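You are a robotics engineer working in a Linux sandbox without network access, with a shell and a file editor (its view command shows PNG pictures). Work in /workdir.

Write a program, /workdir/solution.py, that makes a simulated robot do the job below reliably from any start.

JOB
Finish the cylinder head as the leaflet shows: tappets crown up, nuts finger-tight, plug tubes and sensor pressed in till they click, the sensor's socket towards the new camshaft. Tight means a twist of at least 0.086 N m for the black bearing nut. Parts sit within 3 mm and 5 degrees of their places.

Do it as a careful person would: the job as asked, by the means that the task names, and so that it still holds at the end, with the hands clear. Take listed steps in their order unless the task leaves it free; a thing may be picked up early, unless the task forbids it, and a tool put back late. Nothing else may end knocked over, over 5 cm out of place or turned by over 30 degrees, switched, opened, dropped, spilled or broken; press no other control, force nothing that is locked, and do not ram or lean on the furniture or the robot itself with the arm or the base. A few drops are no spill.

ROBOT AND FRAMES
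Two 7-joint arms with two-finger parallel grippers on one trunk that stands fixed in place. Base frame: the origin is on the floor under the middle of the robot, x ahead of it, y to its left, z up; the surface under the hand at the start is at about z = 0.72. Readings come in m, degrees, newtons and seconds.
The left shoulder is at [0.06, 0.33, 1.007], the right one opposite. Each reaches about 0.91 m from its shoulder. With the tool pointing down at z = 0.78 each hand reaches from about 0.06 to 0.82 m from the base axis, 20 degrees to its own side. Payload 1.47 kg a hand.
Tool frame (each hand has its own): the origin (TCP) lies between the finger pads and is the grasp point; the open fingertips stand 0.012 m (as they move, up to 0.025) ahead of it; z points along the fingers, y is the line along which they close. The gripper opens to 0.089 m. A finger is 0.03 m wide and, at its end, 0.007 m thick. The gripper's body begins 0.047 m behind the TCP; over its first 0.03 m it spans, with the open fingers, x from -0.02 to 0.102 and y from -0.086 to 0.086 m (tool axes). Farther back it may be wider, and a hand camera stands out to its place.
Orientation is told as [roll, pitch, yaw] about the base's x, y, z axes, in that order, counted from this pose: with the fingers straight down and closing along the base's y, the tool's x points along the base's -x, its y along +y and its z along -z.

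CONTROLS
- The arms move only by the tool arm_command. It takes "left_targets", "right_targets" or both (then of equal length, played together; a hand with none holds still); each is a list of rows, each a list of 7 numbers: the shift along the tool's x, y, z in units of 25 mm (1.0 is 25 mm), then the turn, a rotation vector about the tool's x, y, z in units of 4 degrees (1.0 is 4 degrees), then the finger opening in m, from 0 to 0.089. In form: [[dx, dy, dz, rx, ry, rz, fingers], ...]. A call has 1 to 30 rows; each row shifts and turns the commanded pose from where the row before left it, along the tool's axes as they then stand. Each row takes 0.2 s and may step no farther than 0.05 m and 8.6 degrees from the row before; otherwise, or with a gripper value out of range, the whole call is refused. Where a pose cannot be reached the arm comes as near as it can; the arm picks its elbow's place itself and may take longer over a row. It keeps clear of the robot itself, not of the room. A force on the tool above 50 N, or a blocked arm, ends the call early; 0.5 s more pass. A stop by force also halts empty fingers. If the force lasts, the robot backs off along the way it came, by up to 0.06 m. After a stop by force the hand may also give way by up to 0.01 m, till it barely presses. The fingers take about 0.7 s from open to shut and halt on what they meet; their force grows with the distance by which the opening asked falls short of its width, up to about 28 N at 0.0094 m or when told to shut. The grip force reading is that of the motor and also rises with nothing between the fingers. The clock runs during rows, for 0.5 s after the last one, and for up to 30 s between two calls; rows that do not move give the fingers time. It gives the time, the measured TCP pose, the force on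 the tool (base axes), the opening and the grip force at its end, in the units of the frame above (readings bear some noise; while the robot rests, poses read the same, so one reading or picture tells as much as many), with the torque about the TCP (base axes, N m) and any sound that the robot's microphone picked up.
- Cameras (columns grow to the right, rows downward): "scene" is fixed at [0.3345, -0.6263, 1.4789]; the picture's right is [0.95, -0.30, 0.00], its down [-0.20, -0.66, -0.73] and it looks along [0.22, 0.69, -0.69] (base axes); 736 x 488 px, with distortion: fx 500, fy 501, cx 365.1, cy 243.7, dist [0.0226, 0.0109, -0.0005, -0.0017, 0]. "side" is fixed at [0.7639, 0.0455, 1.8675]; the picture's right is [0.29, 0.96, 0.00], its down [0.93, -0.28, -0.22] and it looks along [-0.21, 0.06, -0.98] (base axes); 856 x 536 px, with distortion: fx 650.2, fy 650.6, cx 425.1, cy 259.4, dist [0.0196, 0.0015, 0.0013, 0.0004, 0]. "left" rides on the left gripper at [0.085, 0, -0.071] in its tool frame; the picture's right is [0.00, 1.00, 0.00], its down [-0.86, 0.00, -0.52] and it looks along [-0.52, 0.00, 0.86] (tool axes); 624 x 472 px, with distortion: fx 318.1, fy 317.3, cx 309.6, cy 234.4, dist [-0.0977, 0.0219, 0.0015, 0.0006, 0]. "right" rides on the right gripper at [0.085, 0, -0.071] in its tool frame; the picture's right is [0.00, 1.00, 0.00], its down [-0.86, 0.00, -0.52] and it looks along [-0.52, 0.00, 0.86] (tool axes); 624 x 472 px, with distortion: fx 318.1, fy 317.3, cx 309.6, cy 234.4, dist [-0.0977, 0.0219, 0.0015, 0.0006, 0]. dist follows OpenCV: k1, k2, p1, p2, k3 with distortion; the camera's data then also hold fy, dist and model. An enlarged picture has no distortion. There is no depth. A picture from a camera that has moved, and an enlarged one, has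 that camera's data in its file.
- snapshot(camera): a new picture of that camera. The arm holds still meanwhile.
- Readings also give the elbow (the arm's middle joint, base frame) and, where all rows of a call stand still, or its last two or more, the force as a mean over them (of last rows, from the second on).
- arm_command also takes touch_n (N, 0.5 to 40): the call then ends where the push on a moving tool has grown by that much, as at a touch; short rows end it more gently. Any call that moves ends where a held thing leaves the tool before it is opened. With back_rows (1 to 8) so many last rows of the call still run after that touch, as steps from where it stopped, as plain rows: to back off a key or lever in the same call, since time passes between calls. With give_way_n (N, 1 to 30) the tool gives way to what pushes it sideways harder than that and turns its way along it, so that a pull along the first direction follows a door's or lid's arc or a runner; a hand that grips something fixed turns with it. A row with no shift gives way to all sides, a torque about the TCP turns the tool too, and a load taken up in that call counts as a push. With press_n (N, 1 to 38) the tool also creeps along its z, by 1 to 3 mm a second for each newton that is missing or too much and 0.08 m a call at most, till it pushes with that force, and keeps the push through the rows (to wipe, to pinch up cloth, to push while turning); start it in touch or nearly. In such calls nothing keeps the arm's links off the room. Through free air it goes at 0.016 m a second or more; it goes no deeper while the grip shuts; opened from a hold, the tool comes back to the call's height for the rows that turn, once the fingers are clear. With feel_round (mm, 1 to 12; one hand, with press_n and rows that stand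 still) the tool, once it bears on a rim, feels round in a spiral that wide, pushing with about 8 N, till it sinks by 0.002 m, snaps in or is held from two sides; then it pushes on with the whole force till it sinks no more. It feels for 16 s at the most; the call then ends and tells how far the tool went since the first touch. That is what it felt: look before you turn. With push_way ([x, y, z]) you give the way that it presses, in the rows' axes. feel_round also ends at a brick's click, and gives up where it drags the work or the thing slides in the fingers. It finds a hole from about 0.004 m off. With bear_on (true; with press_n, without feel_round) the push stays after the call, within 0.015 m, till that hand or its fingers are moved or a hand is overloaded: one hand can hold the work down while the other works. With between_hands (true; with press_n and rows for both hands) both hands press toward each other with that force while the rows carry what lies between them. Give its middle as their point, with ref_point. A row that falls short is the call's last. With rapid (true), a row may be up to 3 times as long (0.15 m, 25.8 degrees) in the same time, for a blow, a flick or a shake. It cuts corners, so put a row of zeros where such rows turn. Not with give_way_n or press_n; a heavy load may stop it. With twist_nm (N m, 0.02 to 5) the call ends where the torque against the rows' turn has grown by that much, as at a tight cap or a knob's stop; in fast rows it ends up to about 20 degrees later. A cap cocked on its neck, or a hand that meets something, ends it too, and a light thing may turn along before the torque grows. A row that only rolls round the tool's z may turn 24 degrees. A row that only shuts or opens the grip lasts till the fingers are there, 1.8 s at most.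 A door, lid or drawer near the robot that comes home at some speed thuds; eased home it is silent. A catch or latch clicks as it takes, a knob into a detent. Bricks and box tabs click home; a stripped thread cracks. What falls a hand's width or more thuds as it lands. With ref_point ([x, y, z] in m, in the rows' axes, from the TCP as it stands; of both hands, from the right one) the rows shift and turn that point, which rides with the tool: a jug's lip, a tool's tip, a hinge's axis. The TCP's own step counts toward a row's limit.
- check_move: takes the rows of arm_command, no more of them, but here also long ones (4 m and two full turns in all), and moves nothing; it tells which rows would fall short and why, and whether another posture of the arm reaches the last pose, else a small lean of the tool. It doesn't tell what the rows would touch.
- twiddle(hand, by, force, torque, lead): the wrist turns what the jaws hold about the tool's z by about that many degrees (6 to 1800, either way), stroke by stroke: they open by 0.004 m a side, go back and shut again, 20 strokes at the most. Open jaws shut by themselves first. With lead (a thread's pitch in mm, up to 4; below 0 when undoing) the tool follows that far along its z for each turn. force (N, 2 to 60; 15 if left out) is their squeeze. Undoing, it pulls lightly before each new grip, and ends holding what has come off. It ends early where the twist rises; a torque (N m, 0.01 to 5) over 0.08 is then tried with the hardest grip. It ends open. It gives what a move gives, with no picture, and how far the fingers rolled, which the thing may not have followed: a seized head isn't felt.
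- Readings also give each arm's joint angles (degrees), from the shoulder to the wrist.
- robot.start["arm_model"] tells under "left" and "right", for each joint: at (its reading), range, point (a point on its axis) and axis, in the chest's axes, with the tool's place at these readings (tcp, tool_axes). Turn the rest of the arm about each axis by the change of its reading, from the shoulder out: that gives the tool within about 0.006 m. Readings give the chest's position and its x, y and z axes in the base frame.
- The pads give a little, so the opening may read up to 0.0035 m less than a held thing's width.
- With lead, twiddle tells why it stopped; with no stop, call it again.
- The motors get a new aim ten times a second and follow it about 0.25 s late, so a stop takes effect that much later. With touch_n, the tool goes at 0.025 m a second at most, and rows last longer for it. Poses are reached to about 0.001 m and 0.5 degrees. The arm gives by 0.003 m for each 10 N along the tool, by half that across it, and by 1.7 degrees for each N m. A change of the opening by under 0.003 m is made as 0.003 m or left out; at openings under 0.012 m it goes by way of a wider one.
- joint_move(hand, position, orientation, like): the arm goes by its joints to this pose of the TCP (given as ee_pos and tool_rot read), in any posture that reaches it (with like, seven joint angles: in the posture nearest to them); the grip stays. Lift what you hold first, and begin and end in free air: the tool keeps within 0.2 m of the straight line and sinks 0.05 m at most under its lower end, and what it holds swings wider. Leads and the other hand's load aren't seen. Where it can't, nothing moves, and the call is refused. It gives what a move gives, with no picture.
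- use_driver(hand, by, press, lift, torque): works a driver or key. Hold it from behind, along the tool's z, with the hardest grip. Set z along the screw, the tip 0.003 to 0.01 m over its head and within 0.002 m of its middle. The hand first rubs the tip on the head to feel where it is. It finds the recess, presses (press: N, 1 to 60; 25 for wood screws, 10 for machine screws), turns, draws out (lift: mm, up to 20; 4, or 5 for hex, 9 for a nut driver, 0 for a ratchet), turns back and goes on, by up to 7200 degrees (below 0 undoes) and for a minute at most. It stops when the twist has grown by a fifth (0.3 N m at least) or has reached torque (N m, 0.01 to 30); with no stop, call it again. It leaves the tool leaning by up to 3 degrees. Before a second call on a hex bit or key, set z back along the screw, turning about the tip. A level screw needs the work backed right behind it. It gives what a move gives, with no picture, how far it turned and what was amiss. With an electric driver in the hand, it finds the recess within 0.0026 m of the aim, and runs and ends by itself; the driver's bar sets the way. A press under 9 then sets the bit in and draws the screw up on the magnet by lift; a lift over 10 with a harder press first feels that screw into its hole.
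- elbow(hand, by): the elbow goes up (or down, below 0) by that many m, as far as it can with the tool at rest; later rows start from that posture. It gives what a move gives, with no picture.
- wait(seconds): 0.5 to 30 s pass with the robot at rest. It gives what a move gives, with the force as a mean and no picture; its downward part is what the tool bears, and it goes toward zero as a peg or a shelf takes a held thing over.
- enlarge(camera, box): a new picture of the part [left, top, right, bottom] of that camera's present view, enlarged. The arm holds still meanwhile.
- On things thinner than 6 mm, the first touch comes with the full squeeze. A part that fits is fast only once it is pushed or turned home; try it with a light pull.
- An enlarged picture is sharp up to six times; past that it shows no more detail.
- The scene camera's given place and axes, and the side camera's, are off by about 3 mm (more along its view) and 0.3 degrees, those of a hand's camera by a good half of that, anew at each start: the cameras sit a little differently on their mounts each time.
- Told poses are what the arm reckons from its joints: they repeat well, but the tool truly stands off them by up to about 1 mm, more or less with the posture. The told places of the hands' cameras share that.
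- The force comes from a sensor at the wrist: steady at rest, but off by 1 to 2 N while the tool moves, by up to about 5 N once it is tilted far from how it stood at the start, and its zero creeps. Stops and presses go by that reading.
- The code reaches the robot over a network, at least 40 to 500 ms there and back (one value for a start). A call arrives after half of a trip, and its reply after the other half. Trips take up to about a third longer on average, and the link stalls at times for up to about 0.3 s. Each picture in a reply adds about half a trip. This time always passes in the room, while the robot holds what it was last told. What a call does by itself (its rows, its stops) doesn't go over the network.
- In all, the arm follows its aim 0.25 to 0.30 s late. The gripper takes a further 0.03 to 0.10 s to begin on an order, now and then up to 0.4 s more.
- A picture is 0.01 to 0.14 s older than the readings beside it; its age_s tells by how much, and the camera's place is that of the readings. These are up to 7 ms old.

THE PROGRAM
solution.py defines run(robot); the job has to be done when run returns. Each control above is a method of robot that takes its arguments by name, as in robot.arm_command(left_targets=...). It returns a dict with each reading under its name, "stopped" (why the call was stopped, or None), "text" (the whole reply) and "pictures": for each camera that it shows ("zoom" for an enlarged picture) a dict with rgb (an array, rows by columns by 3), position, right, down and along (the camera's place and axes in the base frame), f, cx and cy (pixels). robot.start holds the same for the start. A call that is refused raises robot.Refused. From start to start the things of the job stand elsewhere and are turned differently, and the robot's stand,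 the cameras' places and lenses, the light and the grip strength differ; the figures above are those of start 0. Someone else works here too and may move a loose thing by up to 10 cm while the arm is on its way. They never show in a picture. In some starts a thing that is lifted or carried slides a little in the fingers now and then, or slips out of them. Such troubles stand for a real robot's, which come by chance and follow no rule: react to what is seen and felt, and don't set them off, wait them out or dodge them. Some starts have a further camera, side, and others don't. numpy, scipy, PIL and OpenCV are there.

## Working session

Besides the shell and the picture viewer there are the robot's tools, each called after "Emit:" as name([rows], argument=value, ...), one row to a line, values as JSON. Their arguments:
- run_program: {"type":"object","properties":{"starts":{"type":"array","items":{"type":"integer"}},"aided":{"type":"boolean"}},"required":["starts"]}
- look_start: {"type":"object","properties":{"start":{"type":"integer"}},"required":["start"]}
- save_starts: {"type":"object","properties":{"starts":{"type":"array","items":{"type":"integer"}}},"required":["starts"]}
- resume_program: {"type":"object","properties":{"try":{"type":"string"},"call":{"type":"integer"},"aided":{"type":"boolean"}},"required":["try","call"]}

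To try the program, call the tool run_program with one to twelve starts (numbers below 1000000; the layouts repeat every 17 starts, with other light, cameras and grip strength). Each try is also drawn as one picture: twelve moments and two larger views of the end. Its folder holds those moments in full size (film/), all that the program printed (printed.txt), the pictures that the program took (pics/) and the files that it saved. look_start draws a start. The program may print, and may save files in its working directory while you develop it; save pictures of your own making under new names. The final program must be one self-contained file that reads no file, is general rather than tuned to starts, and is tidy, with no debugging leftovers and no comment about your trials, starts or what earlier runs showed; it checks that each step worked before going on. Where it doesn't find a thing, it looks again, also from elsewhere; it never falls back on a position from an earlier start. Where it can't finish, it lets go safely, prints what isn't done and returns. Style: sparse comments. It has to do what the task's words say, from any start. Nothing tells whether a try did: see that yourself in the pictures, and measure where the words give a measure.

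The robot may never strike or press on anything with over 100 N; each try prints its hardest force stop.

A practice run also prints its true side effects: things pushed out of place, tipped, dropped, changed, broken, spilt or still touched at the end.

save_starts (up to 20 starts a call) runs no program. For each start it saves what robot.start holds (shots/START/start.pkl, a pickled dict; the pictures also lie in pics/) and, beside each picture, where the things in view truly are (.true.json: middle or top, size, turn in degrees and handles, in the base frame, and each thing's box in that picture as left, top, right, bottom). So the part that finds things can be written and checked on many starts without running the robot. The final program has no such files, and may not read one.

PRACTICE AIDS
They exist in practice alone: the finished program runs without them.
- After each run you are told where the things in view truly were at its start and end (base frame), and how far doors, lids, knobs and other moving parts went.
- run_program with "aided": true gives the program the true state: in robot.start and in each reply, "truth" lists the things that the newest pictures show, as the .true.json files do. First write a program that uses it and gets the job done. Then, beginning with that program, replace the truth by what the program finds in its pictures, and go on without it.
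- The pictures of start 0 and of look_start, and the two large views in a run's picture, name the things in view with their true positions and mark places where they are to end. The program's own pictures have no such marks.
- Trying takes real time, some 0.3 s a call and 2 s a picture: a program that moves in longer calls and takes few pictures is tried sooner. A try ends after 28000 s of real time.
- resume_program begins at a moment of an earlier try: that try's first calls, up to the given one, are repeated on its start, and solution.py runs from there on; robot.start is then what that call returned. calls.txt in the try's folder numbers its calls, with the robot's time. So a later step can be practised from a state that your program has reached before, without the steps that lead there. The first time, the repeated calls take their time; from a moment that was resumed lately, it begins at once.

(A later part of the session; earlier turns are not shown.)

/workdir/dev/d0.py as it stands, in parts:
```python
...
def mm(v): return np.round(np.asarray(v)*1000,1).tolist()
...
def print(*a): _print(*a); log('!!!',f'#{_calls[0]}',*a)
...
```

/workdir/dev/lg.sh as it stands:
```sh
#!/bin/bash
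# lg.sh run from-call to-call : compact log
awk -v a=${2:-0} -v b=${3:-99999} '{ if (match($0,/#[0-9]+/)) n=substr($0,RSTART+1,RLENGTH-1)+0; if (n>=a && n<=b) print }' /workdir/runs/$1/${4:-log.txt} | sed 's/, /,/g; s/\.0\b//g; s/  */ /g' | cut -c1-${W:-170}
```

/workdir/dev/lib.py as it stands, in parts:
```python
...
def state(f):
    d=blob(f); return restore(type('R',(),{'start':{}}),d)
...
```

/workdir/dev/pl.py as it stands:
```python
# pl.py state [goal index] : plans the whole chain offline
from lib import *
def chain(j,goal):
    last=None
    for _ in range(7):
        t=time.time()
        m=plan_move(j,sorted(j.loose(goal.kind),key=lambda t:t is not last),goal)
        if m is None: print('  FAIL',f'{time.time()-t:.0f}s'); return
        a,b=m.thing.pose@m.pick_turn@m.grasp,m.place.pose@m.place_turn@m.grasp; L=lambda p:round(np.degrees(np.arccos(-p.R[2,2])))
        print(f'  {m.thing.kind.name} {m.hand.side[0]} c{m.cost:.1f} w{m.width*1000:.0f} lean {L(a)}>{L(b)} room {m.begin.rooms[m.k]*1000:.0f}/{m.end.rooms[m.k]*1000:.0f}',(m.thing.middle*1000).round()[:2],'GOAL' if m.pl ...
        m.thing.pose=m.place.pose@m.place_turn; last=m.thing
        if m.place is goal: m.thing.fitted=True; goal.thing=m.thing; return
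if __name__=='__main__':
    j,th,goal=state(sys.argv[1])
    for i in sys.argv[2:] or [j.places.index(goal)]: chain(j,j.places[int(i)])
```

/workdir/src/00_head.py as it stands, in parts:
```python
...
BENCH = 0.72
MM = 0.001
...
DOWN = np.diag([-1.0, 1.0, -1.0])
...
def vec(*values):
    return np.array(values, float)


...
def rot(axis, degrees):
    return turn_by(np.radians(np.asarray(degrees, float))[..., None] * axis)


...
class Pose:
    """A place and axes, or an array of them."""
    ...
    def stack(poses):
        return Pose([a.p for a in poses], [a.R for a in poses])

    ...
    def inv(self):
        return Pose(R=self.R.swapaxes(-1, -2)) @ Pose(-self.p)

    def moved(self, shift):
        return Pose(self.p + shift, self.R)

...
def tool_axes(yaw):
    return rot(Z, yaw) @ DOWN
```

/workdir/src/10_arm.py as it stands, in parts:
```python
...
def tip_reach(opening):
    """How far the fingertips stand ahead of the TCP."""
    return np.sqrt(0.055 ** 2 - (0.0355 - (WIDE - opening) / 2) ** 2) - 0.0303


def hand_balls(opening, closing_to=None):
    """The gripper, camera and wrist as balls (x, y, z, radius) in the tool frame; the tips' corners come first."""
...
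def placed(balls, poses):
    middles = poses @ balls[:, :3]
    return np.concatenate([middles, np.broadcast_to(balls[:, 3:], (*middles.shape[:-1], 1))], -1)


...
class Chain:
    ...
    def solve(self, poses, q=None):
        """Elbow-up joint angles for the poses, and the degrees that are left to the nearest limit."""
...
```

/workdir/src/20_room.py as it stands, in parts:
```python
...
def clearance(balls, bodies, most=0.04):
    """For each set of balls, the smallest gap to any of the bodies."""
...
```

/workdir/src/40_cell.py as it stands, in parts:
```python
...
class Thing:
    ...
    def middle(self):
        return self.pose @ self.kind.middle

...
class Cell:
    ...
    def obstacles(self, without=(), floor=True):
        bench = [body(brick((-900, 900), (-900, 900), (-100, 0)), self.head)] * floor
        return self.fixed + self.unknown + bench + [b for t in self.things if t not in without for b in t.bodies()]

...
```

Emit:
run_program(starts=[43,53,52,55])

```text
start 43: the program ran to its end; ended at 2791 s after 925 calls; force stops 0; side effects: none; picture: runs/030_start43/film.png
truly, at the start (base frame, m): bucket tappet middle [0.318, 0.13, 0.732], turned 180.0 degrees; bucket tappet middle [0.72, 0.146, 0.732], turned 86.0 degrees; bucket tappet middle [0.441, 0.045, 0.732], turned -176.0 degrees; bucket tappet middle [0.517, 0.364, 0.732], turned -24.0 degrees; bucket tappet middle [0.772, 0.342, 0.732], turned -131.0 degrees; bucket tappet middle [0.658, 0.34, 0.732], turned 126.0 degrees; inlet camshaft middle [0.377, 0.061, 0.75], turned -90.0 degrees; bearing cap middle [0.428, -0.443, 0.73], turned 126.0 degrees; bearing cap middle [0.526, -0.233, 0.73], turned 72.0 degrees; bearing cap middle [0.429, -0.282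, 0.73], turned 20.0 degrees; black bearing nut middle [0.565, -0.284, 0.725], turned -62.0 degrees; black bearing nut middle [0.588, -0.167, 0.725], turned 73.0 degrees; plug tube middle [0.822, 0.138, 0.733], turned 54.0 degrees; black bearing nut middle [0.479, -0.35, 0.725], turned -150.0 degrees; black bearing nut middle [0.38, -0.264, 0.725], turned -165.0 degrees; plug tube middle [0.474, 0.286, 0.733], turned 2.0 degrees
truly, at the end (base frame, m): bucket tappet middle [0.498, -0.057, 0.788], turned -117.0 degrees; bucket tappet middle [0.498, 0.025, 0.788], turned 179.0 degrees; bucket tappet middle [0.498, 0.153, 0.788], turned 94.0 degrees; bucket tappet middle [0.498, -0.011, 0.788], turned 155.0 degrees; bucket tappet middle [0.498, 0.071, 0.788], turned 173.0 degrees; bucket tappet middle [0.498, 0.107, 0.788], turned -73.0 degrees; inlet camshaft middle [0.498, 0.062, 0.815], turned -90.0 degrees; bearing cap middle [0.498, -0.033, 0.826], turned -90.0 degrees; bearing cap middle [0.498, 0.048, 0.826], turned 90.0 degrees; bearing cap middle [0.498, 0.13, 0.826], turned -90.0 degrees; black bearing nut middle [0.519, -0.034, 0.841], turned 134.0 degrees; black bearing nut middle [0.477, -0.034, 0.841], turned -103.0 degrees; plug tube middle [0.565, 0.13, 0.808], turned -104.0 degrees; black bearing nut middle [0.519, 0.13, 0.841], turned 15.0 degrees; black bearing nut middle [0.477, 0.13, 0.841], turned -59.0 degrees; plug tube middle [0.565, -0.034, 0.808], turned 106.0 degrees
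Trying again: a tappet slipped out of the fingers.
Trying again: the fingers did not close well on the tappet.
Trying again: a bearing cap slipped out of the fingers.

start 53: the program ran to its end; ended at 3101 s after 1001 calls; force stops 0; side effects: ch tube0 on the floor; ch tube1 on the floor; picture: runs/030_start53/film.png
truly, at the start (base frame, m): bucket tappet middle [0.596, 0.249, 0.732], turned -104.0 degrees; bucket tappet middle [0.461, 0.203, 0.732], turned -53.0 degrees; bucket tappet middle [0.563, 0.195, 0.732], turned 166.0 degrees; bucket tappet middle [0.619, 0.341, 0.732], turned -136.0 degrees; bucket tappet middle [0.804, 0.302, 0.732], turned -17.0 degrees; bucket tappet middle [0.477, 0.118, 0.732], turned 0.0 degrees; inlet camshaft middle [0.809, -0.03, 0.74], turned 88.0 degrees; bearing cap middle [0.636, -0.293, 0.73], turned -154.0 degrees; bearing cap middle [0.526, -0.338, 0.73], turned 101.0 degrees; bearing cap middle [0.719, -0.449, 0.73], turned -142.0 degrees; black bearing nut middle [0.567, -0.389, 0.725], turned -13.0 degrees; black bearing nut middle [0.478, -0.204, 0.725], turned -14.0 degrees; plug tube middle [0.433, 0.093, 0.733], turned 133.0 degrees; black bearing nut middle [0.493, -0.436, 0.725], turned -80.0 degrees; black bearing nut middle [0.75, -0.386, 0.725], turned 150.0 degrees; plug tube middle [0.773, 0.174, 0.733], turned 54.0 degrees
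truly, at the end (base frame, m): bucket tappet middle [0.598, -0.029, 0.788], turned 136.0 degrees; bucket tappet middle [0.598, -0.157, 0.788], turned 78.0 degrees; bucket tappet middle [0.598, 0.007, 0.788], turned -174.0 degrees; bucket tappet middle [0.598, -0.075, 0.788], turned -137.0 degrees; bucket tappet middle [0.598, 0.053, 0.788], turned -94.0 degrees; bucket tappet middle [0.598, -0.111, 0.788], turned 59.0 degrees; inlet camshaft middle [0.867, 0.156, 0.74], turned 86.0 degrees; bearing cap middle [0.599, -0.134, 0.826], turned -90.0 degrees; bearing cap middle [0.599, 0.03, 0.826], turned 90.0 degrees; bearing cap middle [0.598, -0.051, 0.826], turned -90.0 degrees; black bearing nut middle [0.577, -0.052, 0.841], turned 134.0 degrees; black bearing nut middle [0.577, -0.134, 0.841], turned 134.0 degrees; plug tube middle [0.695, -0.498, 0.013], turned -120.0 degrees; black bearing nut middle [0.577, 0.03, 0.841], turned 135.0 degrees; black bearing nut middle [0.619, 0.03, 0.841], turned 74.0 degrees; plug tube middle [0.31, -0.2, 0.013], turned -130.0 degrees
Trying again: the left arm does not get there.
Trying again: the left arm does not get there.
Trying again: a camshaft slipped out of the fingers.
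Trying again: a nut slipped out of the fingers.
Trying again: a plug tube slipped out of the fingers.
Trying again: a plug tube slipped out of the fingers.

start 52: the program ran to its end; ended at 3095 s after 1191 calls; force stops 0; side effects: none; picture: runs/030_start52/film.png
truly, at the start (base frame, m): bucket tappet middle [0.472, 0.303, 0.732], turned 179.0 degrees; bucket tappet middle [0.87, 0.173, 0.732], turned -38.0 degrees; bucket tappet middle [0.519, 0.382, 0.732], turned -73.0 degrees; bucket tappet middle [0.553, 0.325, 0.732], turned 58.0 degrees; bucket tappet middle [0.458, 0.394, 0.732], turned 1.0 degrees; bucket tappet middle [0.789, 0.137, 0.732], turned 25.0 degrees; inlet camshaft middle [0.477, 0.111, 0.75], turned -90.0 degrees; bearing cap middle [0.764, -0.237, 0.73], turned 36.0 degrees; bearing cap middle [0.594, -0.405, 0.73], turned -124.0 degrees; bearing cap middle [0.75, -0.104, 0.73], turned 84.0 degrees; black bearing nut middle [0.543, -0.133, 0.725], turned -118.0 degrees; black bearing nut middle [0.471, -0.266, 0.725], turned -106.0 degrees; plug tube middle [0.807, 0.303, 0.733], turned -102.0 degrees; black bearing nut middle [0.509, -0.273, 0.725], turned 48.0 degrees; black bearing nut middle [0.639, -0.315, 0.725], turned 21.0 degrees; plug tube middle [0.659, 0.414, 0.733], turned -70.0 degrees
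truly, at the end (base frame, m): bucket tappet middle [0.598, 0.121, 0.788], turned -178.0 degrees; bucket tappet middle [0.598, 0.157, 0.788], turned -149.0 degrees; bucket tappet middle [0.598, 0.075, 0.788], turned 106.0 degrees; bucket tappet middle [0.598, -0.007, 0.788], turned -124.0 degrees; bucket tappet middle [0.598, 0.039, 0.788], turned 176.0 degrees; bucket tappet middle [0.789, 0.137, 0.732], turned 25.0 degrees; inlet camshaft middle [0.598, 0.111, 0.815], turned -90.0 degrees; bearing cap middle [0.598, 0.098, 0.826], turned 90.0 degrees; bearing cap middle [0.598, 0.017, 0.826], turned -90.0 degrees; bearing cap middle [0.599, 0.18, 0.826], turned 90.0 degrees; black bearing nut middle [0.577, 0.016, 0.841], turned 76.0 degrees; black bearing nut middle [0.577, 0.18, 0.841], turned -44.0 degrees; plug tube middle [0.665, 0.016, 0.808], turned -2.0 degrees; black bearing nut middle [0.577, 0.098, 0.841], turned -164.0 degrees; black bearing nut middle [0.619, 0.18, 0.848], turned 90.0 degrees; plug tube middle [0.665, 0.18, 0.808], turned -147.0 degrees
Trying again: no clear way for the right arm.

start 55: the program ran to its end; ended at 2590 s after 894 calls; force stops 0; side effects: none; picture: runs/030_start55/film.png
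truly, at the start (base frame, m): bucket tappet middle [0.737, 0.459, 0.732], turned 120.0 degrees; bucket tappet middle [0.38, 0.311, 0.732], turned 113.0 degrees; bucket tappet middle [0.645, 0.238, 0.732], turned -57.0 degrees; bucket tappet middle [0.51, 0.395, 0.732], turned 86.0 degrees; bucket tappet middle [0.267, 0.197, 0.732], turned -18.0 degrees; bucket tappet middle [0.368, 0.447, 0.732], turned -71.0 degrees; inlet camshaft middle [0.327, 0.111, 0.75], turned -90.0 degrees; bearing cap middle [0.661, -0.066, 0.73], turned -103.0 degrees; bearing cap middle [0.66, -0.136, 0.73], turned -23.0 degrees; bearing cap middle [0.484, -0.14, 0.73], turned 34.0 degrees; black bearing nut middle [0.4, -0.39, 0.725], turned -38.0 degrees; black bearing nut middle [0.56, -0.11, 0.725], turned 69.0 degrees; plug tube middle [0.504, 0.5, 0.733], turned 15.0 degrees; black bearing nut middle [0.39, -0.161, 0.725], turned -57.0 degrees; black bearing nut middle [0.369, -0.246, 0.725], turned -126.0 degrees; plug tube middle [0.514, 0.325, 0.733], turned -116.0 degrees
truly, at the end (base frame, m): bucket tappet middle [0.448, 0.039, 0.788], turned -177.0 degrees; bucket tappet middle [0.448, 0.075, 0.788], turned 144.0 degrees; bucket tappet middle [0.448, 0.156, 0.788], turned -178.0 degrees; bucket tappet middle [0.448, 0.203, 0.788], turned 74.0 degrees; bucket tappet middle [0.448, -0.007, 0.788], turned 102.0 degrees; bucket tappet middle [0.448, 0.121, 0.788], turned 165.0 degrees; inlet camshaft middle [0.448, 0.112, 0.815], turned -90.0 degrees; bearing cap middle [0.448, 0.18, 0.826], turned -90.0 degrees; bearing cap middle [0.448, 0.098, 0.826], turned 90.0 degrees; bearing cap middle [0.448, 0.016, 0.826], turned 90.0 degrees; black bearing nut middle [0.469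, 0.098, 0.841], turned 133.0 degrees; black bearing nut middle [0.427, 0.18, 0.841], turned 136.0 degrees; plug tube middle [0.515, 0.016, 0.808], turned 60.0 degrees; black bearing nut middle [0.469, 0.016, 0.841], turned 62.0 degrees; black bearing nut middle [0.469, 0.18, 0.841], turned -47.0 degrees; plug tube middle [0.515, 0.18, 0.808], turned 121.0 degrees
Trying again: the fingers did not close well on the sensor.
```

```bash
cd /workdir; python3 dev/sum.py 030 | cut -c1-1500
```

```text
030_start43 <aft z1.0> 0rf 1l 2l {#130 a tappet slipped}<pet z1.0> 2l {#149 the fingers did not close well on the tappet.}<pet z1.0> 2l 3l 4lf 5l 6rv 6r 7r 8r 9rf 10r {#452 a bearing cap slipped}<cap z1.0> 10l 11r 12r 13r 14r 15l 16r 17rv 17l 18lv 18l 19lv 19lffff {END 925 T2005}
030_start52 <aft z0.99> 0l 1l 2l 3l 4lv 4l {#245 no plan tappet [[789.5, 139.1, 732.0]]}<pet z1.0> {#260 no plan tappet [[789.0, 137.8, 732.8]]}<pet z1.0> {#277 no plan tappet [[789.0, 137.8, 732.6]]}<pet z1.0> {SKIP there is no way to bring a tappet to its place} 6rv 6rv 6r 7l<#430 q0.58 [0.3,-0.3,0.6] [-0.0,-2.3]> 8r 9r 10r 11r 12r 13r 14l 15l 16r(loose)<#753 q0.77 [-0.5,0.1,7.2] [-0.2,0.1]><#759 q0.68 [-0.0,-0.6,7.7] [-0.6,-0.5]> {#762 no clear way for the right arm.}<nut z-0.99>xxxx<nut z0.08>xxx<nut z-0.86>xxxxxxxx {SKIP a nut was not found} 17lv 17rv 17l 18lv 18l 19lv 19l {END 1191 T2464}
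030_start53 <aft z1.0> 0r 1rf 2l 3l 4l 5l 6rv 6rf 7lv 7ld<aft z1.0> 7lv {#331 the left arm does not get there.}<aft z1.0> 7lv {#351 the left arm does not get there.}<aft z1.0> 7lv {#379 a camshaft slipped}<aft z-0.92> {#391 no plan camshaft [[865.5, 156.5, 739.1]]}<aft z-0.87> {#399 no plan camshaft [[865.1, 157.4, 740.8]]}<aft z-0.87> {#407 no plan camshaft [[865.3, 157.4, 740.8]]}<aft z-0.93> {SKIP there is no way to bring a camshaft to its place} 8r 9r 10r 11r 12r 13r 14r 15r 16r[thud/crack #679] {#679 a nut slipped}<nut z1.0> 16r 17lv 17r 18lv 18r[thud/crack #832] {#833 a plug tube slipped}[thud/crack #834] 18rv[thud/crack #867] {#867 a plug tube slipped}[thud/crack #868] {SKIP a plug tube was not found} {SKIP a plug tube was not found} {END 1001 T2549}
030_start55 <aft z1.0> 0rf 1l 2rf 3l 4l 5l 6rv {#271 the fingers did not close well on the sensor.}<sor z0.01> 6lv 6rvf 6r 7r 8r 9rf 10r 11r 12rf 13r 14r 15l 16l 17lv 17l 18lv 18l 19lv 19l {END 894 T1903}
```

```bash
cd /workdir; R=030_start53; grep -n "PLUG TUBE 18" runs/$R/log.txt | cut -c1-200; W=130 dev/lg.sh $R 826 835 trace.txt; W=130 dev/lg.sh $R 862 869 trace.txt; W=200 dev/lg.sh $R 835 856;  echo; W=150 dev/lg.sh $R 324 331 trace.txt;  W=150 dev/lg.sh $R 366 380 trace.txt; grep "CAMSHAFT" runs/$R/log.txt | cut -c1-200
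```

```text
190:#789 PLUG TUBE 18 left cost 4.9 from [431.7, 93.7, 733.2] grasp [19.1, 0.0, 45.0] [-0.0, -120.0, -0.0] via plug tube [459.7, -251.4, 720.0] z1.0 drop0 drag0 plan 89s T2125
194:#815 PLUG TUBE 18 right cost 1.0 from [460.1, -251.3, 752.7] grasp [0.0, 0.0, 53.1] [0.0, 180.0, 0.0]  plan 16s T2169
203:#854 PLUG TUBE 18 right cost 5.8 from [479.6, 208.8, 733.9] grasp [-16.5, 0.0, 44.8] [0.0, 135.0, 0.0] via plug tube [459.7, -251.4, 720.0] z1.0 drop0 drag0 plan 72s T2295
#826 arm_c r 1 p[460.3,-251.6,772.3] r[0,-0.4,119.6] F[0.7,-1,2.5] M[0.14,0.1,0.06] w36.3 
#827 arm_c r 1 p[461.4,-251.2,773.9] r[0.3,0,120.1] F[0.3,-1.1,2.4] M[0.15,0.07,0.05] w36.3 
#828 arm_c r 1 p[460.3,-250.8,774] r[-0.1,0,119.8] F[0.7,-1,2.9] M[0.14,0.12,0.05] w36.3 
#829 arm_c r 1 p[460.7,-252.1,772.4] r[0,0,119.8] F[0.4,-1.2,2.6] M[0.16,0.07,0.04] w36.3 
#830 arm_c r 1 p[460.8,-252,772.7] r[0,0,119.8] F[0.3,-1,2.8] M[0.12,0.08,0.04] w26.7 
#831 arm_c r 5 p[460.2,-251.6,823.6] r[0,0,119.8] F[0.5,-1.1,1.8] M[0.15,0.1,0.05] w26.7 
#832 arm_c r 5 p[548.5,-234.3,930] r[0,-0.1,119.8] F[0.5,-1,2.4] M[0.14,0.09,0.05] w22.8 thud 
#833 joint r p[548.8,-234.2,930.5] r[0,0,119.8] F[0.4,-1,2.4] M[0.14,0.07,0.05] w0 the held thing left the tool
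#834 joint r p[501.4,-194.6,922.4] r[0.1,17.1,140] F[0.4,-0.5,2.4] M[0.15,0.15,0.05] w0 thud 
#862 arm_c r 1 p[466.2,210.9,750.5] r[-0.2,43.8,179.4] F[0.5,-1,2.4] M[0.09,0.31,0.13] w37 
#863 arm_c r 1 p[466.2,210,750.1] r[0.4,44,179.9] F[0.3,-0.7,2.4] M[0.06,0.29,0.11] w37 
#864 arm_c r 1 p[466.2,210,750.1] r[0.2,44,179.7] F[0.7,-1.1,2.4] M[0.08,0.29,0.11] w24.1 
#865 arm_c r 5 p[466.4,209.7,799.4] r[0.3,43.9,179.8] F[0.7,-0.8,1.9] M[0.07,0.31,0.11] w24.1 
#866 arm_c r 4 p[466.7,210,899.3] r[0.3,43.9,179.8] F[0.6,-0.8,1.5] M[0.07,0.29,0.11] w24.1 
#867 joint r p[507.4,27.4,908.3] r[36.3,9,-128.3] F[0.7,-1.3,1.8] M[0.16,0.24,0.1] w0 thud the held thing left the tool
#868 joint r p[460,-0.8,921.6] r[-0.1,17.1,-160.1] F[0.5,-1,2] M[0.09,0.18,0.1] w0 thud 
 #835 seen []
 #837 seen []
 #854 seen []
#854 PLUG TUBE 18 right cost 5.8 from [479.6,208.8,733.9] grasp [-16.5,0,44.8] [0,135,0] via plug tube [459.7,-251.4,720] z1 drop0 drag0 plan 72s T2295

#325 arm_c l 2 p[816.4,155.9,811.3] r[-12.5,2.2,88.1] F[0.4,-0.1,-1.1] M[0.02,0.05,-0.01] w43.2 
#326 arm_c l 1 p[816.3,155.4,811.4] r[-12.4,2.4,88.1] F[0.7,-0.1,-0.8] M[0.02,0.09,-0.02] w43.2 
#327 arm_c l 1 p[815.4,155.1,811.1] r[-12.3,2.3,88.1] F[0.9,-0.2,-0.3] M[0.03,0.11,-0.01] w43.2 
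#328 arm_c l 1 p[814.8,156.5,810.2] r[-11.9,2.3,88.1] F[0.6,0,-0.8] M[0,0.07,-0.03] w43.2 
#329 arm_c l 1 p[814.8,156.4,810.2] r[-11.9,2.3,88.1] F[0.6,0,-0.6] M[0,0.07,-0.03] w43.2 
#330 arm_c l 1 p[813.9,156.7,809.8] r[-11.8,2.3,88.1] F[0.5,-0.3,-0.8] M[0.04,0.07,-0.02] w43.2 
#331 arm_c l 10 {'touch_n': 4} p[815,156.4,789.7] r[-11.9,2.3,88.1] F[0.7,-0.3,-0.7] M[0.05,0.1,-0.02] w43.2 
#366 arm_c l 1 p[816.4,163.8,811.3] r[12,-2.3,-92.1] F[0.6,-0.8,0.1] M[0.12,0.1,0] w43.2 
#367 arm_c l 1 p[816.3,163.9,811.1] r[11.9,-2.3,-92.1] F[0.8,-0.3,-0.4] M[0.05,0.11,-0.02] w43.2 
#368 arm_c l 1 p[815.6,164.3,811.5] r[11.8,-2.3,-92.1] F[0.9,0,-0.4] M[0,0.13,-0.04] w43.2 
#369 arm_c l 1 p[814.9,165,811.5] r[11.5,-2.6,-92] F[0.8,-0.2,0.1] M[0.04,0.13,-0.01] w43.2 
#370 arm_c l 1 p[813.6,164.4,809.7] r[11.4,-2.4,-92.1] F[0.5,-0.1,-0.6] M[0,0.07,-0.02] w43.2 
#371 arm_c l 10 {'touch_n': 4} p[816.1,164.5,769.3] r[11.6,-2.5,-92.1] F[1.1,-0.1,-0.5] M[0.02,0.16,-0.03] w43.2 
#372 arm_c l 1 p[815.5,164.4,769.5] r[11.6,-2.5,-92.1] F[0.5,-0.1,0.2] M[0.03,0.1,-0.02] w43.2 
#373 arm_c l 1 p[815.3,164.6,766.8] r[11.7,-2.5,-92.1] F[1,0,-0.3] M[0.01,0.15,-0.02] w43.2 
#374 arm_c l 1 p[814.2,164.7,765.2] r[11.2,-2.3,-91.6] F[0.4,-0.1,-0.4] M[0.01,0.05,-0.02] w43.2 
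#375 arm_c l 1 p[814.1,164.9,764.2] r[11.2,-2.4,-91.6] F[0.6,-0.1,-0.1] M[0.02,0.08,-0.02] w43.2 
#376 arm_c l 1 p[812.7,164.4,763.9] r[11.2,-2.4,-92.1] F[0.7,-0.1,-0.1] M[0.02,0.11,-0.02] w43.2 
#377 arm_c l 1 p[813.8,164.4,766.3] r[11.2,-2.4,-92] F[1.9,-0.4,2.4] M[0,0.04,0] w29 
#378 arm_c l 5 p[804.5,165.9,813] r[11.1,-2.3,-92] F[0.6,-0.3,-6.9] M[0.09,0.14,-0.01] w28.7 
#379 joint l p[792.3,183.1,796.4] r[8.2,-1.1,-97.9] F[1.2,0.6,-5.3] M[-0.04,0.17,-0.02] w0 the held thing left the tool
#380 joint l p[738.4,166.1,1040.7] r[0.1,17.2,-159.8] F[0.9,0.1,-0.2] M[0,0.14,-0.01] w0 
#267 CAMSHAFT 7 left cost 2.3 from [772.1, 175.9, 733.2] grasp [19.2, 0.0, 32.0] [69.3, -69.3, -69.3] via plug tube [511.4, 208.6, 732.4] z0.0 drop0 drag0 plan 15s T507
#291 CAMSHAFT 7 left cost 14.7 from [809.0, -29.6, 740.8] grasp [8.2, -132.7, 22.6] [-111.0, 122.0, 51.8] via camshaft [817.1, 183.2, 740.3] z1.0 drop0.0 drag1 plan 14s T546
#320 CAMSHAFT 7 left cost 16.3 from [820.2, 169.8, 740.8] grasp [4.1, 27.0, 13.8] [-116.4, -116.4, 20.5] via camshaft [598.9, 355.7, 740.3] z1.0 drop0 drag0 plan 12s T641
#340 CAMSHAFT 7 left cost 18.0 from [820.2, 170.1, 740.8] grasp [5.1, 27.0, 16.6] [116.4, -116.4, -20.5] via camshaft [568.4, 417.9, 740.3] z1.0 drop0 drag0 plan 17s T723
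#361 CAMSHAFT 7 left cost 18.7 from [820.2, 169.6, 740.8] grasp [5.1, 19.0, 16.6] [116.4, -116.4, -20.5] via camshaft [612.3, 328.3, 740.3] z1.0 drop0 drag0 plan 12s T812
```

```bash
cd /workdir; R=030_start52; W=170 dev/lg.sh $R 715 775 | head -24; W=200 dev/lg.sh $R 741 750 trace.txt | sed 's/ M\[[^]]*\]//'; cat src/20_room.py | sed -n 30,90p
```

```text
 #716 pick q=0.65 [-1,0.5,0] [0,0,-7.3]
 #716 pick q=0.65 [-1,0.5,0] [0,0,12.7]
 #716 pick q=0.64 [-1,0.5,0] [0,0,-27.2]
 #729 grip q=0.71 q0=0.71 max=0.71 tool: [-0.4,0.2,-0.4] [-0,-0.4,-0] w12.7
 #730 see_deck q=0.85 [-0.1,0,-0.1] [0,0,-0]
 #738 lower [-0.2,-0.2,8.1] [-0.4,0.2,0.7] True
 #740 thread True -0.1 [4.6,6.8,-5.2]
 #749 twidd r {'by': 1080,'force': 15,'torque': 0.125,'lead': 1.25} p[611.9,180.3,873.8] r[-1.5,11.6,171] F[5,13.8,-0.2] M[0.21,-0.08,0.11] w13.2 the wrist has no room to
 #749 screwed False 7.1 tips 14.3
 #753 sits q=0.77 [-0.5,0.1,7.2] [-0.2,0.1,-0.4]
 #759 sits q=0.68 [-0,-0.6,7.7] [-0.6,-0.5,0]
!!! #762 Trying again: no clear way for the right arm.
 #772 examine nut True [637.3,139.9,787.7] moved [0.9,-1.8,-7.9] z [-0.12,-0,-0.99] {-1: 0.46,1: 0.3} 3
#741 arm_c r 1 p[619.6,179.6,876.1] r[-0.4,15.3,170.7] F[0.3,0.3,-0.3] w21.3 
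#742 arm_c r 1 p[619.6,179.6,876.2] r[-0.4,15.3,170.7] F[0.3,0.4,-0.3] w26.5 
#743 arm_c r 5 {'touch_n': 6} p[616.4,175,874] r[-0.4,13.1,170.7] F[0.2,0.3,-0.3] w26.5 
#744 arm_c r 3 p[615.6,175.1,873.1] r[-0.5,12.6,170.7] F[0.3,0.1,-0.3] w26.5 
#745 arm_c r 2 p[615.7,175.3,873.6] r[-0.5,12.7,170.7] F[0.3,0.4,-0.2] w26.5 
#746 arm_c r 2 p[614.4,174.2,873.7] r[-0.6,12.1,170.7] F[0.2,0.3,-0.3] w26.5 
#747 arm_c r 2 p[614.5,174.2,873.7] r[-0.6,12.2,170.7] F[0.1,0.3,-0.2] w26.5 
#748 arm_c r 2 p[613.5,173.7,872.6] r[-0.6,11.5,170.7] F[0.7,1.7,-0.2] w26.5 
#749 twidd r {'by': 1080,'force': 15,'torque': 0.125,'lead': 1.25} p[611.9,180.3,873.8] r[-1.5,11.6,171] F[5,13.8,-0.2] w13.2 the wrist has no room to roll
#750 arm_c r 8 {'give_way_n': 4} p[611.1,179.3,874.8] r[-1.5,11.5,170.9] F[4.7,11.2,-2] w15.2 
            near = np.flatnonzero((low[2] < end[2]) & (low[1] < end[1]) & (high[1] > begin[1])
                                  & (low[0] < end[0]) & (high[0] > begin[0]))
            a, b, c = np.abs(frame.R.T @ (middles[:, near] - frame.p[:, None])) - half[:, None]
            side = corner_gap(a + rounding, b + rounding) - rounding
            gaps[near] = np.minimum(gaps[near], corner_gap(side, c) - radii[near])
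    return gaps.reshape(balls.shape[:2]).min(1)


def between(a, b, step=0.02):
    n = int(np.ceil(max(norm(b.p - a.p) / step, angle_between(a.R, b.R) / 6) - 1e-4))
    return [a.towards(b, s) for s in np.linspace(0, 1, n + 1)[1:]]


def plan_route(hand, goal, bodies, edge=0.0):
    """Rows up, joint moves across and rows down to the goal, as low as keeps clear; None if there is no such way."""
    chain, ends = hand.chain, Pose.stack([hand.aim, goal])
    postures, slack = chain.solve(ends)
    postures[0] = hand.q
    room = np.minimum(clearance(hand.balls(ends, postures), bodies), 0.012) - 0.002

    def clear(q):
        path = Pose(*chain.forward(q)[:2])
        away = np.array([norm(path.p - end.p) + 0.002 * angle_between(path.R, end.R) for end in ends]).T
        wanted = np.minimum(0.025, (room + 0.25 * np.maximum(0, away - 0.03)).min(1))
        return np.all(clearance(hand.balls(path, q), bodies) >= wanted)

    def way_out(k, height):
        pose, up = ends[k], max(0, height - ends.p[k, 2])
        back = unit((chain.shoulder - pose.p) * [1, 1, 0])
        from_edge = [(0, -min(up, 0.09))] * bool(k == 0 and up > 0.03 and hand.held and pose.p[0] < edge + 0.1)
        for first, inwards in (*from_edge, (0, 0), (0, 0.05), (0, -0.05), (0.04, 0.05), (0.04, 0.1), (0.07, 0.14)):
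            knee, top = pose.moved(min(first, up) * Z), pose.moved(up * Z + inwards * back)
            poses = [pose] + between(pose, knee, 0.03) + between(knee, top, 0.03)
            q, left = chain.solve(Pose.stack(poses), [postures[k]] * len(poses))
            q[:, 6] += 2 * np.pi * np.round((postures[k, 6] - q[:, 6]) / (2 * np.pi))
            if len(poses) == 1:
                return poses, postures[k]
            if left[1:].min() > np.clip(slack[k], -20, 0) - 4 and np.ptp(q[:, 6]) < 2 and clear(q[1:]):
                return poses, q[-1]
        return None

    ways = [way_out(k, 0) for k in (0, 1)]
    for height, arch in itertools.product(np.arange(0.78, 1.2, 0.03) if slack[1] > -3 else (), (0, 0.3)):
        if not arch:
            ways = [way_out(k, height) or ways[k] for k in (0, 1)]
        (rise, first), (fall, last) = ways
        legs = 1 + int(max(abs(last[0] - first[0]) / 0.7, abs(last[6] - first[6]) / 2.2))
        legs += legs % 2 * (arch > 0)
        shares = np.linspace(0, 1, 20 * legs + 1)[1:, None]
        across = first + shares * (last - first) - arch * (1 - np.abs(2 * shares - 1)) * np.eye(7)[1]
        if (not arch or height > 0.95) and clear(across):
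            return rise[1:], np.split(across, legs), fall[-2::-1] if len(fall) > 1 else []
    return None
```

```bash
cd /workdir/dev; cat > a.py <<'EOF'
from pl import *
def P(p,r): return Pose(vec(*p)*MM,Rotation.from_euler('xyz',r,degrees=True).as_matrix()@DOWN)[None]
j,th,goal=state(sorted(glob.glob('../runs/030_start52/state05*'))[0])
print(np.degrees(j.left.chain.range).tolist())
for h,p,r in ((j.right,(619.6,179.6,876.1),(-0.4,15.3,170.7)),(j.right,(616.4,175,874),(-0.4,13.1,170.7)),(j.right,(613.5,173.7,872.6),(-0.6,11.5,170.7)),
  (j.left,(816.4,155.9,811.3),(-12.5,2.2,88.1)),(j.left,(813.9,156.7,809.8),(-11.8,2.3,88.1)),(j.left,(815,156.4,789.7),(-11.9,2.3,88.1)),(j.left,(814,156.4,761),(-11.9,2.3,88.1)),(j.left,(816.1,164.5,769.3),(11.6,-2.5,-92.1)),(j.left,(812.7,164.4,763.9),(11.2,-2.4,-92.1)),(j.left,(804.5,165.9,813),(11.1,-2.3,-92))):
    q,s=h.chain.solve(P(p,r)); print(np.degrees(q[0]).round(),s)
t=th[0]; print(mm(j.head.inv@t.middle))
for z in (0.75,0.87):
  for d in (0.66,0.68,0.69,0.70,0.71,0.72):
    q,s=j.left.chain.solve(P((60+d*1000,330,z*1000),(0,0,180))); print(z,d,np.degrees(q[0]).round()[[1,3,5]],s,end=' ; ')
  print()
EOF
python3 a.py; sed -n 1,30p ../src/20_room.py
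```

```text
[[-175.0, 175.0], [-116.00000000000001, 118.00000000000001], [-175.0, 175.0], [-3.0000000000000004, 181.0], [-175.0, 175.0], [-95.0, 178.0], [-175.0, 175.0]]
[ 46.  70.   0.  26. -13.  76.  57.] [-99.]
[ 45.  69.   0.  26. -11.  77.  56.] [-5.72]
[45. 70.  0. 26. -9. 78. 56.] [-99.]
[ 13.  76.   0.  26.  -0.  66. -79.] [-5.99]
[ 13.  76.   0.  26.  -0.  66. -79.] [-5.98]
[ 13.  78.   0.  26.  -0.  65. -79.] [-99.]
[ 13.  79.   0.  28.  -0.  61. -79.] [-3.73]
[ 12.  80.   0.  26.   0.  63. 100.] [-99.]
[ 12.  78.   0.  30.   0.  61. 100.] [-2.13]
[ 12.  67.   0.  41.   0.  60. 100.] [9.45]
[124.0, 40.7, 12.0]
0.75 0.66 [53. 75. 53.] [42.68] ; 0.75 0.68 [58. 66. 57.] [33.82] ; 0.75 0.69 [60. 61. 59.] [28.66] ; 0.75 0.7 [64. 55. 62.] [22.7] ; 0.75 0.71 [68. 47. 65.] [15.38] ; 0.75 0.72 [73. 37. 70.] [4.66] ; 
0.87 0.66 [43. 70. 66.] [38.39] ; 0.87 0.68 [49. 61. 70.] [28.76] ; 0.87 0.69 [52. 55. 73.] [22.93] ; 0.87 0.7 [56. 48. 76.] [15.8] ; 0.87 0.71 [62. 38. 80.] [5.6] ; 0.87 0.72 [71. 26. 87.] [-99.] ; 


# ---------------------------------------------------------------- keeping clear

def body(corners, frame=Pose()):
    """The box round the corners (mm), or the upright cylinder if they lie in one: (frame, half sizes, rounding)."""
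    middle, half = (corners.max(0) + corners.min(0)) / 2 * MM, np.ptp(corners, axis=0) / 2 * MM
    is_round = norm(corners[:, :2] * MM - middle[:2]).max() < 1.01 * half[:2].min()
    return frame @ Pose(middle), half, half[:2].min() * is_round


def roller(corners, frame):
    """The same for a box or cylinder that lies along y."""
    return body(lying(corners) * [1, -1, 1], frame @ Pose(R=rot(X, -90)))


def corner_gap(a, b):
    return np.hypot(np.maximum(a, 0), np.maximum(b, 0)) + np.minimum(np.maximum(a, b), 0)


def clearance(balls, bodies, most=0.04):
    """For each set of balls, the smallest gap to any of the bodies."""
    flat = balls.reshape(-1, 4).T.copy()
    middles, radii = flat[:3], flat[3]
    low, high = middles - radii - most, middles + radii + most
    lowest, highest, gaps = low.min(1), high.max(1), np.full(len(radii), most)
    for frame, half, rounding in bodies:
        begin, end = frame.p - np.abs(frame.R) @ half, frame.p + np.abs(frame.R) @ half
        if np.all((end > lowest) & (begin < highest)):
            near = np.flatnonzero((low[2] < end[2]) & (low[1] < end[1]) & (high[1] > begin[1])
```

```bash
cd /workdir/dev; cat > a.py <<'EOF'
from pl import *
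j,th,goal=state(sorted(glob.glob('../runs/030_start52/state05*'))[0])
t=th[0]; h=j.left
bodies=j.obstacles([t],floor=False)
rows=[]
for yaw,lean,cant,shift,tip in itertools.product(range(0,360,15),(0,4,8,12,16,-4,-8,-12,-16,25,-25,40,-40),(0,-5,5,-10,10),(0,-4,4,-8,8,-11,11),(8,14,17)):
    R=tool_axes(yaw)@rot(Y,lean)@rot(X,cant)
    rows.append((yaw,lean,cant,shift,tip,Pose(vec(*t.middle[:2],BENCH+tip*MM)+R@vec(shift*MM,0,-tip_reach(.028)),R)))
T=Pose.stack([r[-1] for r in rows]); q,s=h.chain.solve(T); s=np.minimum(s,h.chain.solve(T.moved(.05*Z),q)[1])
ok=np.flatnonzero((s>0)&(np.abs(np.degrees(q[:,6]))<170)); sp=placed(hand_balls(.032,.028),T[ok]); room=clearance(sp,bodies,0.02)
for c in (0,5,10):
  for sh in (8,11):
    sel=[i for i in np.argsort(-room) if abs(rows[ok[i]][2])<=c and abs(rows[ok[i]][3])<=sh][:2]
    for i in sel:
        gaps=[clearance(b[None,None],bodies,0.02)[0] for b in sp[i]]; k=np.argmin(gaps)
        print(rows[ok[i]][:5],s[ok[i]].round(),mm(room[i]),'ball',mm(hand_balls(.032,.028)[k]),mm(j.head.inv@sp[i,k,:3]))
EOF
python3 a.py
```

```text
(0, -12, 0, -8, 17) 6.0 -1.5 ball [0.0, -26.0, -80.0, 29.0] [110.2, 14.7, 120.9]
(0, -12, 0, -8, 14) 6.0 -1.9 ball [0.0, -26.0, -80.0, 29.0] [110.2, 14.7, 117.9]
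(0, -12, 0, -11, 17) 6.0 -0.3 ball [84.0, -6.0, -81.0, 8.0] [30.7, 34.6, 105.0]
(0, -12, 0, -11, 14) 6.0 -0.9 ball [84.0, -6.0, -81.0, 8.0] [30.7, 34.6, 102.0]
(180, 8, -5, 8, 17) 2.0 1.8 ball [-51.0, -11.0, -87.0, 6.0] [66.1, 61.3, 120.0]
(180, 8, -5, 4, 17) 8.0 -0.2 ball [-51.0, -11.0, -87.0, 6.0] [62.1, 61.3, 119.5]
(180, 8, -5, 8, 17) 2.0 1.8 ball [-51.0, -11.0, -87.0, 6.0] [66.1, 61.3, 120.0]
(180, 8, -5, 4, 17) 8.0 -0.2 ball [-51.0, -11.0, -87.0, 6.0] [62.1, 61.3, 119.5]
(180, 8, -5, 8, 17) 2.0 1.8 ball [-51.0, -11.0, -87.0, 6.0] [66.1, 61.3, 120.0]
(180, 8, -5, 4, 17) 8.0 -0.2 ball [-51.0, -11.0, -87.0, 6.0] [62.1, 61.3, 119.5]
(180, 8, -5, 8, 17) 2.0 1.8 ball [-51.0, -11.0, -87.0, 6.0] [66.1, 61.3, 120.0]
(180, 8, -5, 4, 17) 8.0 -0.2 ball [-51.0, -11.0, -87.0, 6.0] [62.1, 61.3, 119.5]
```

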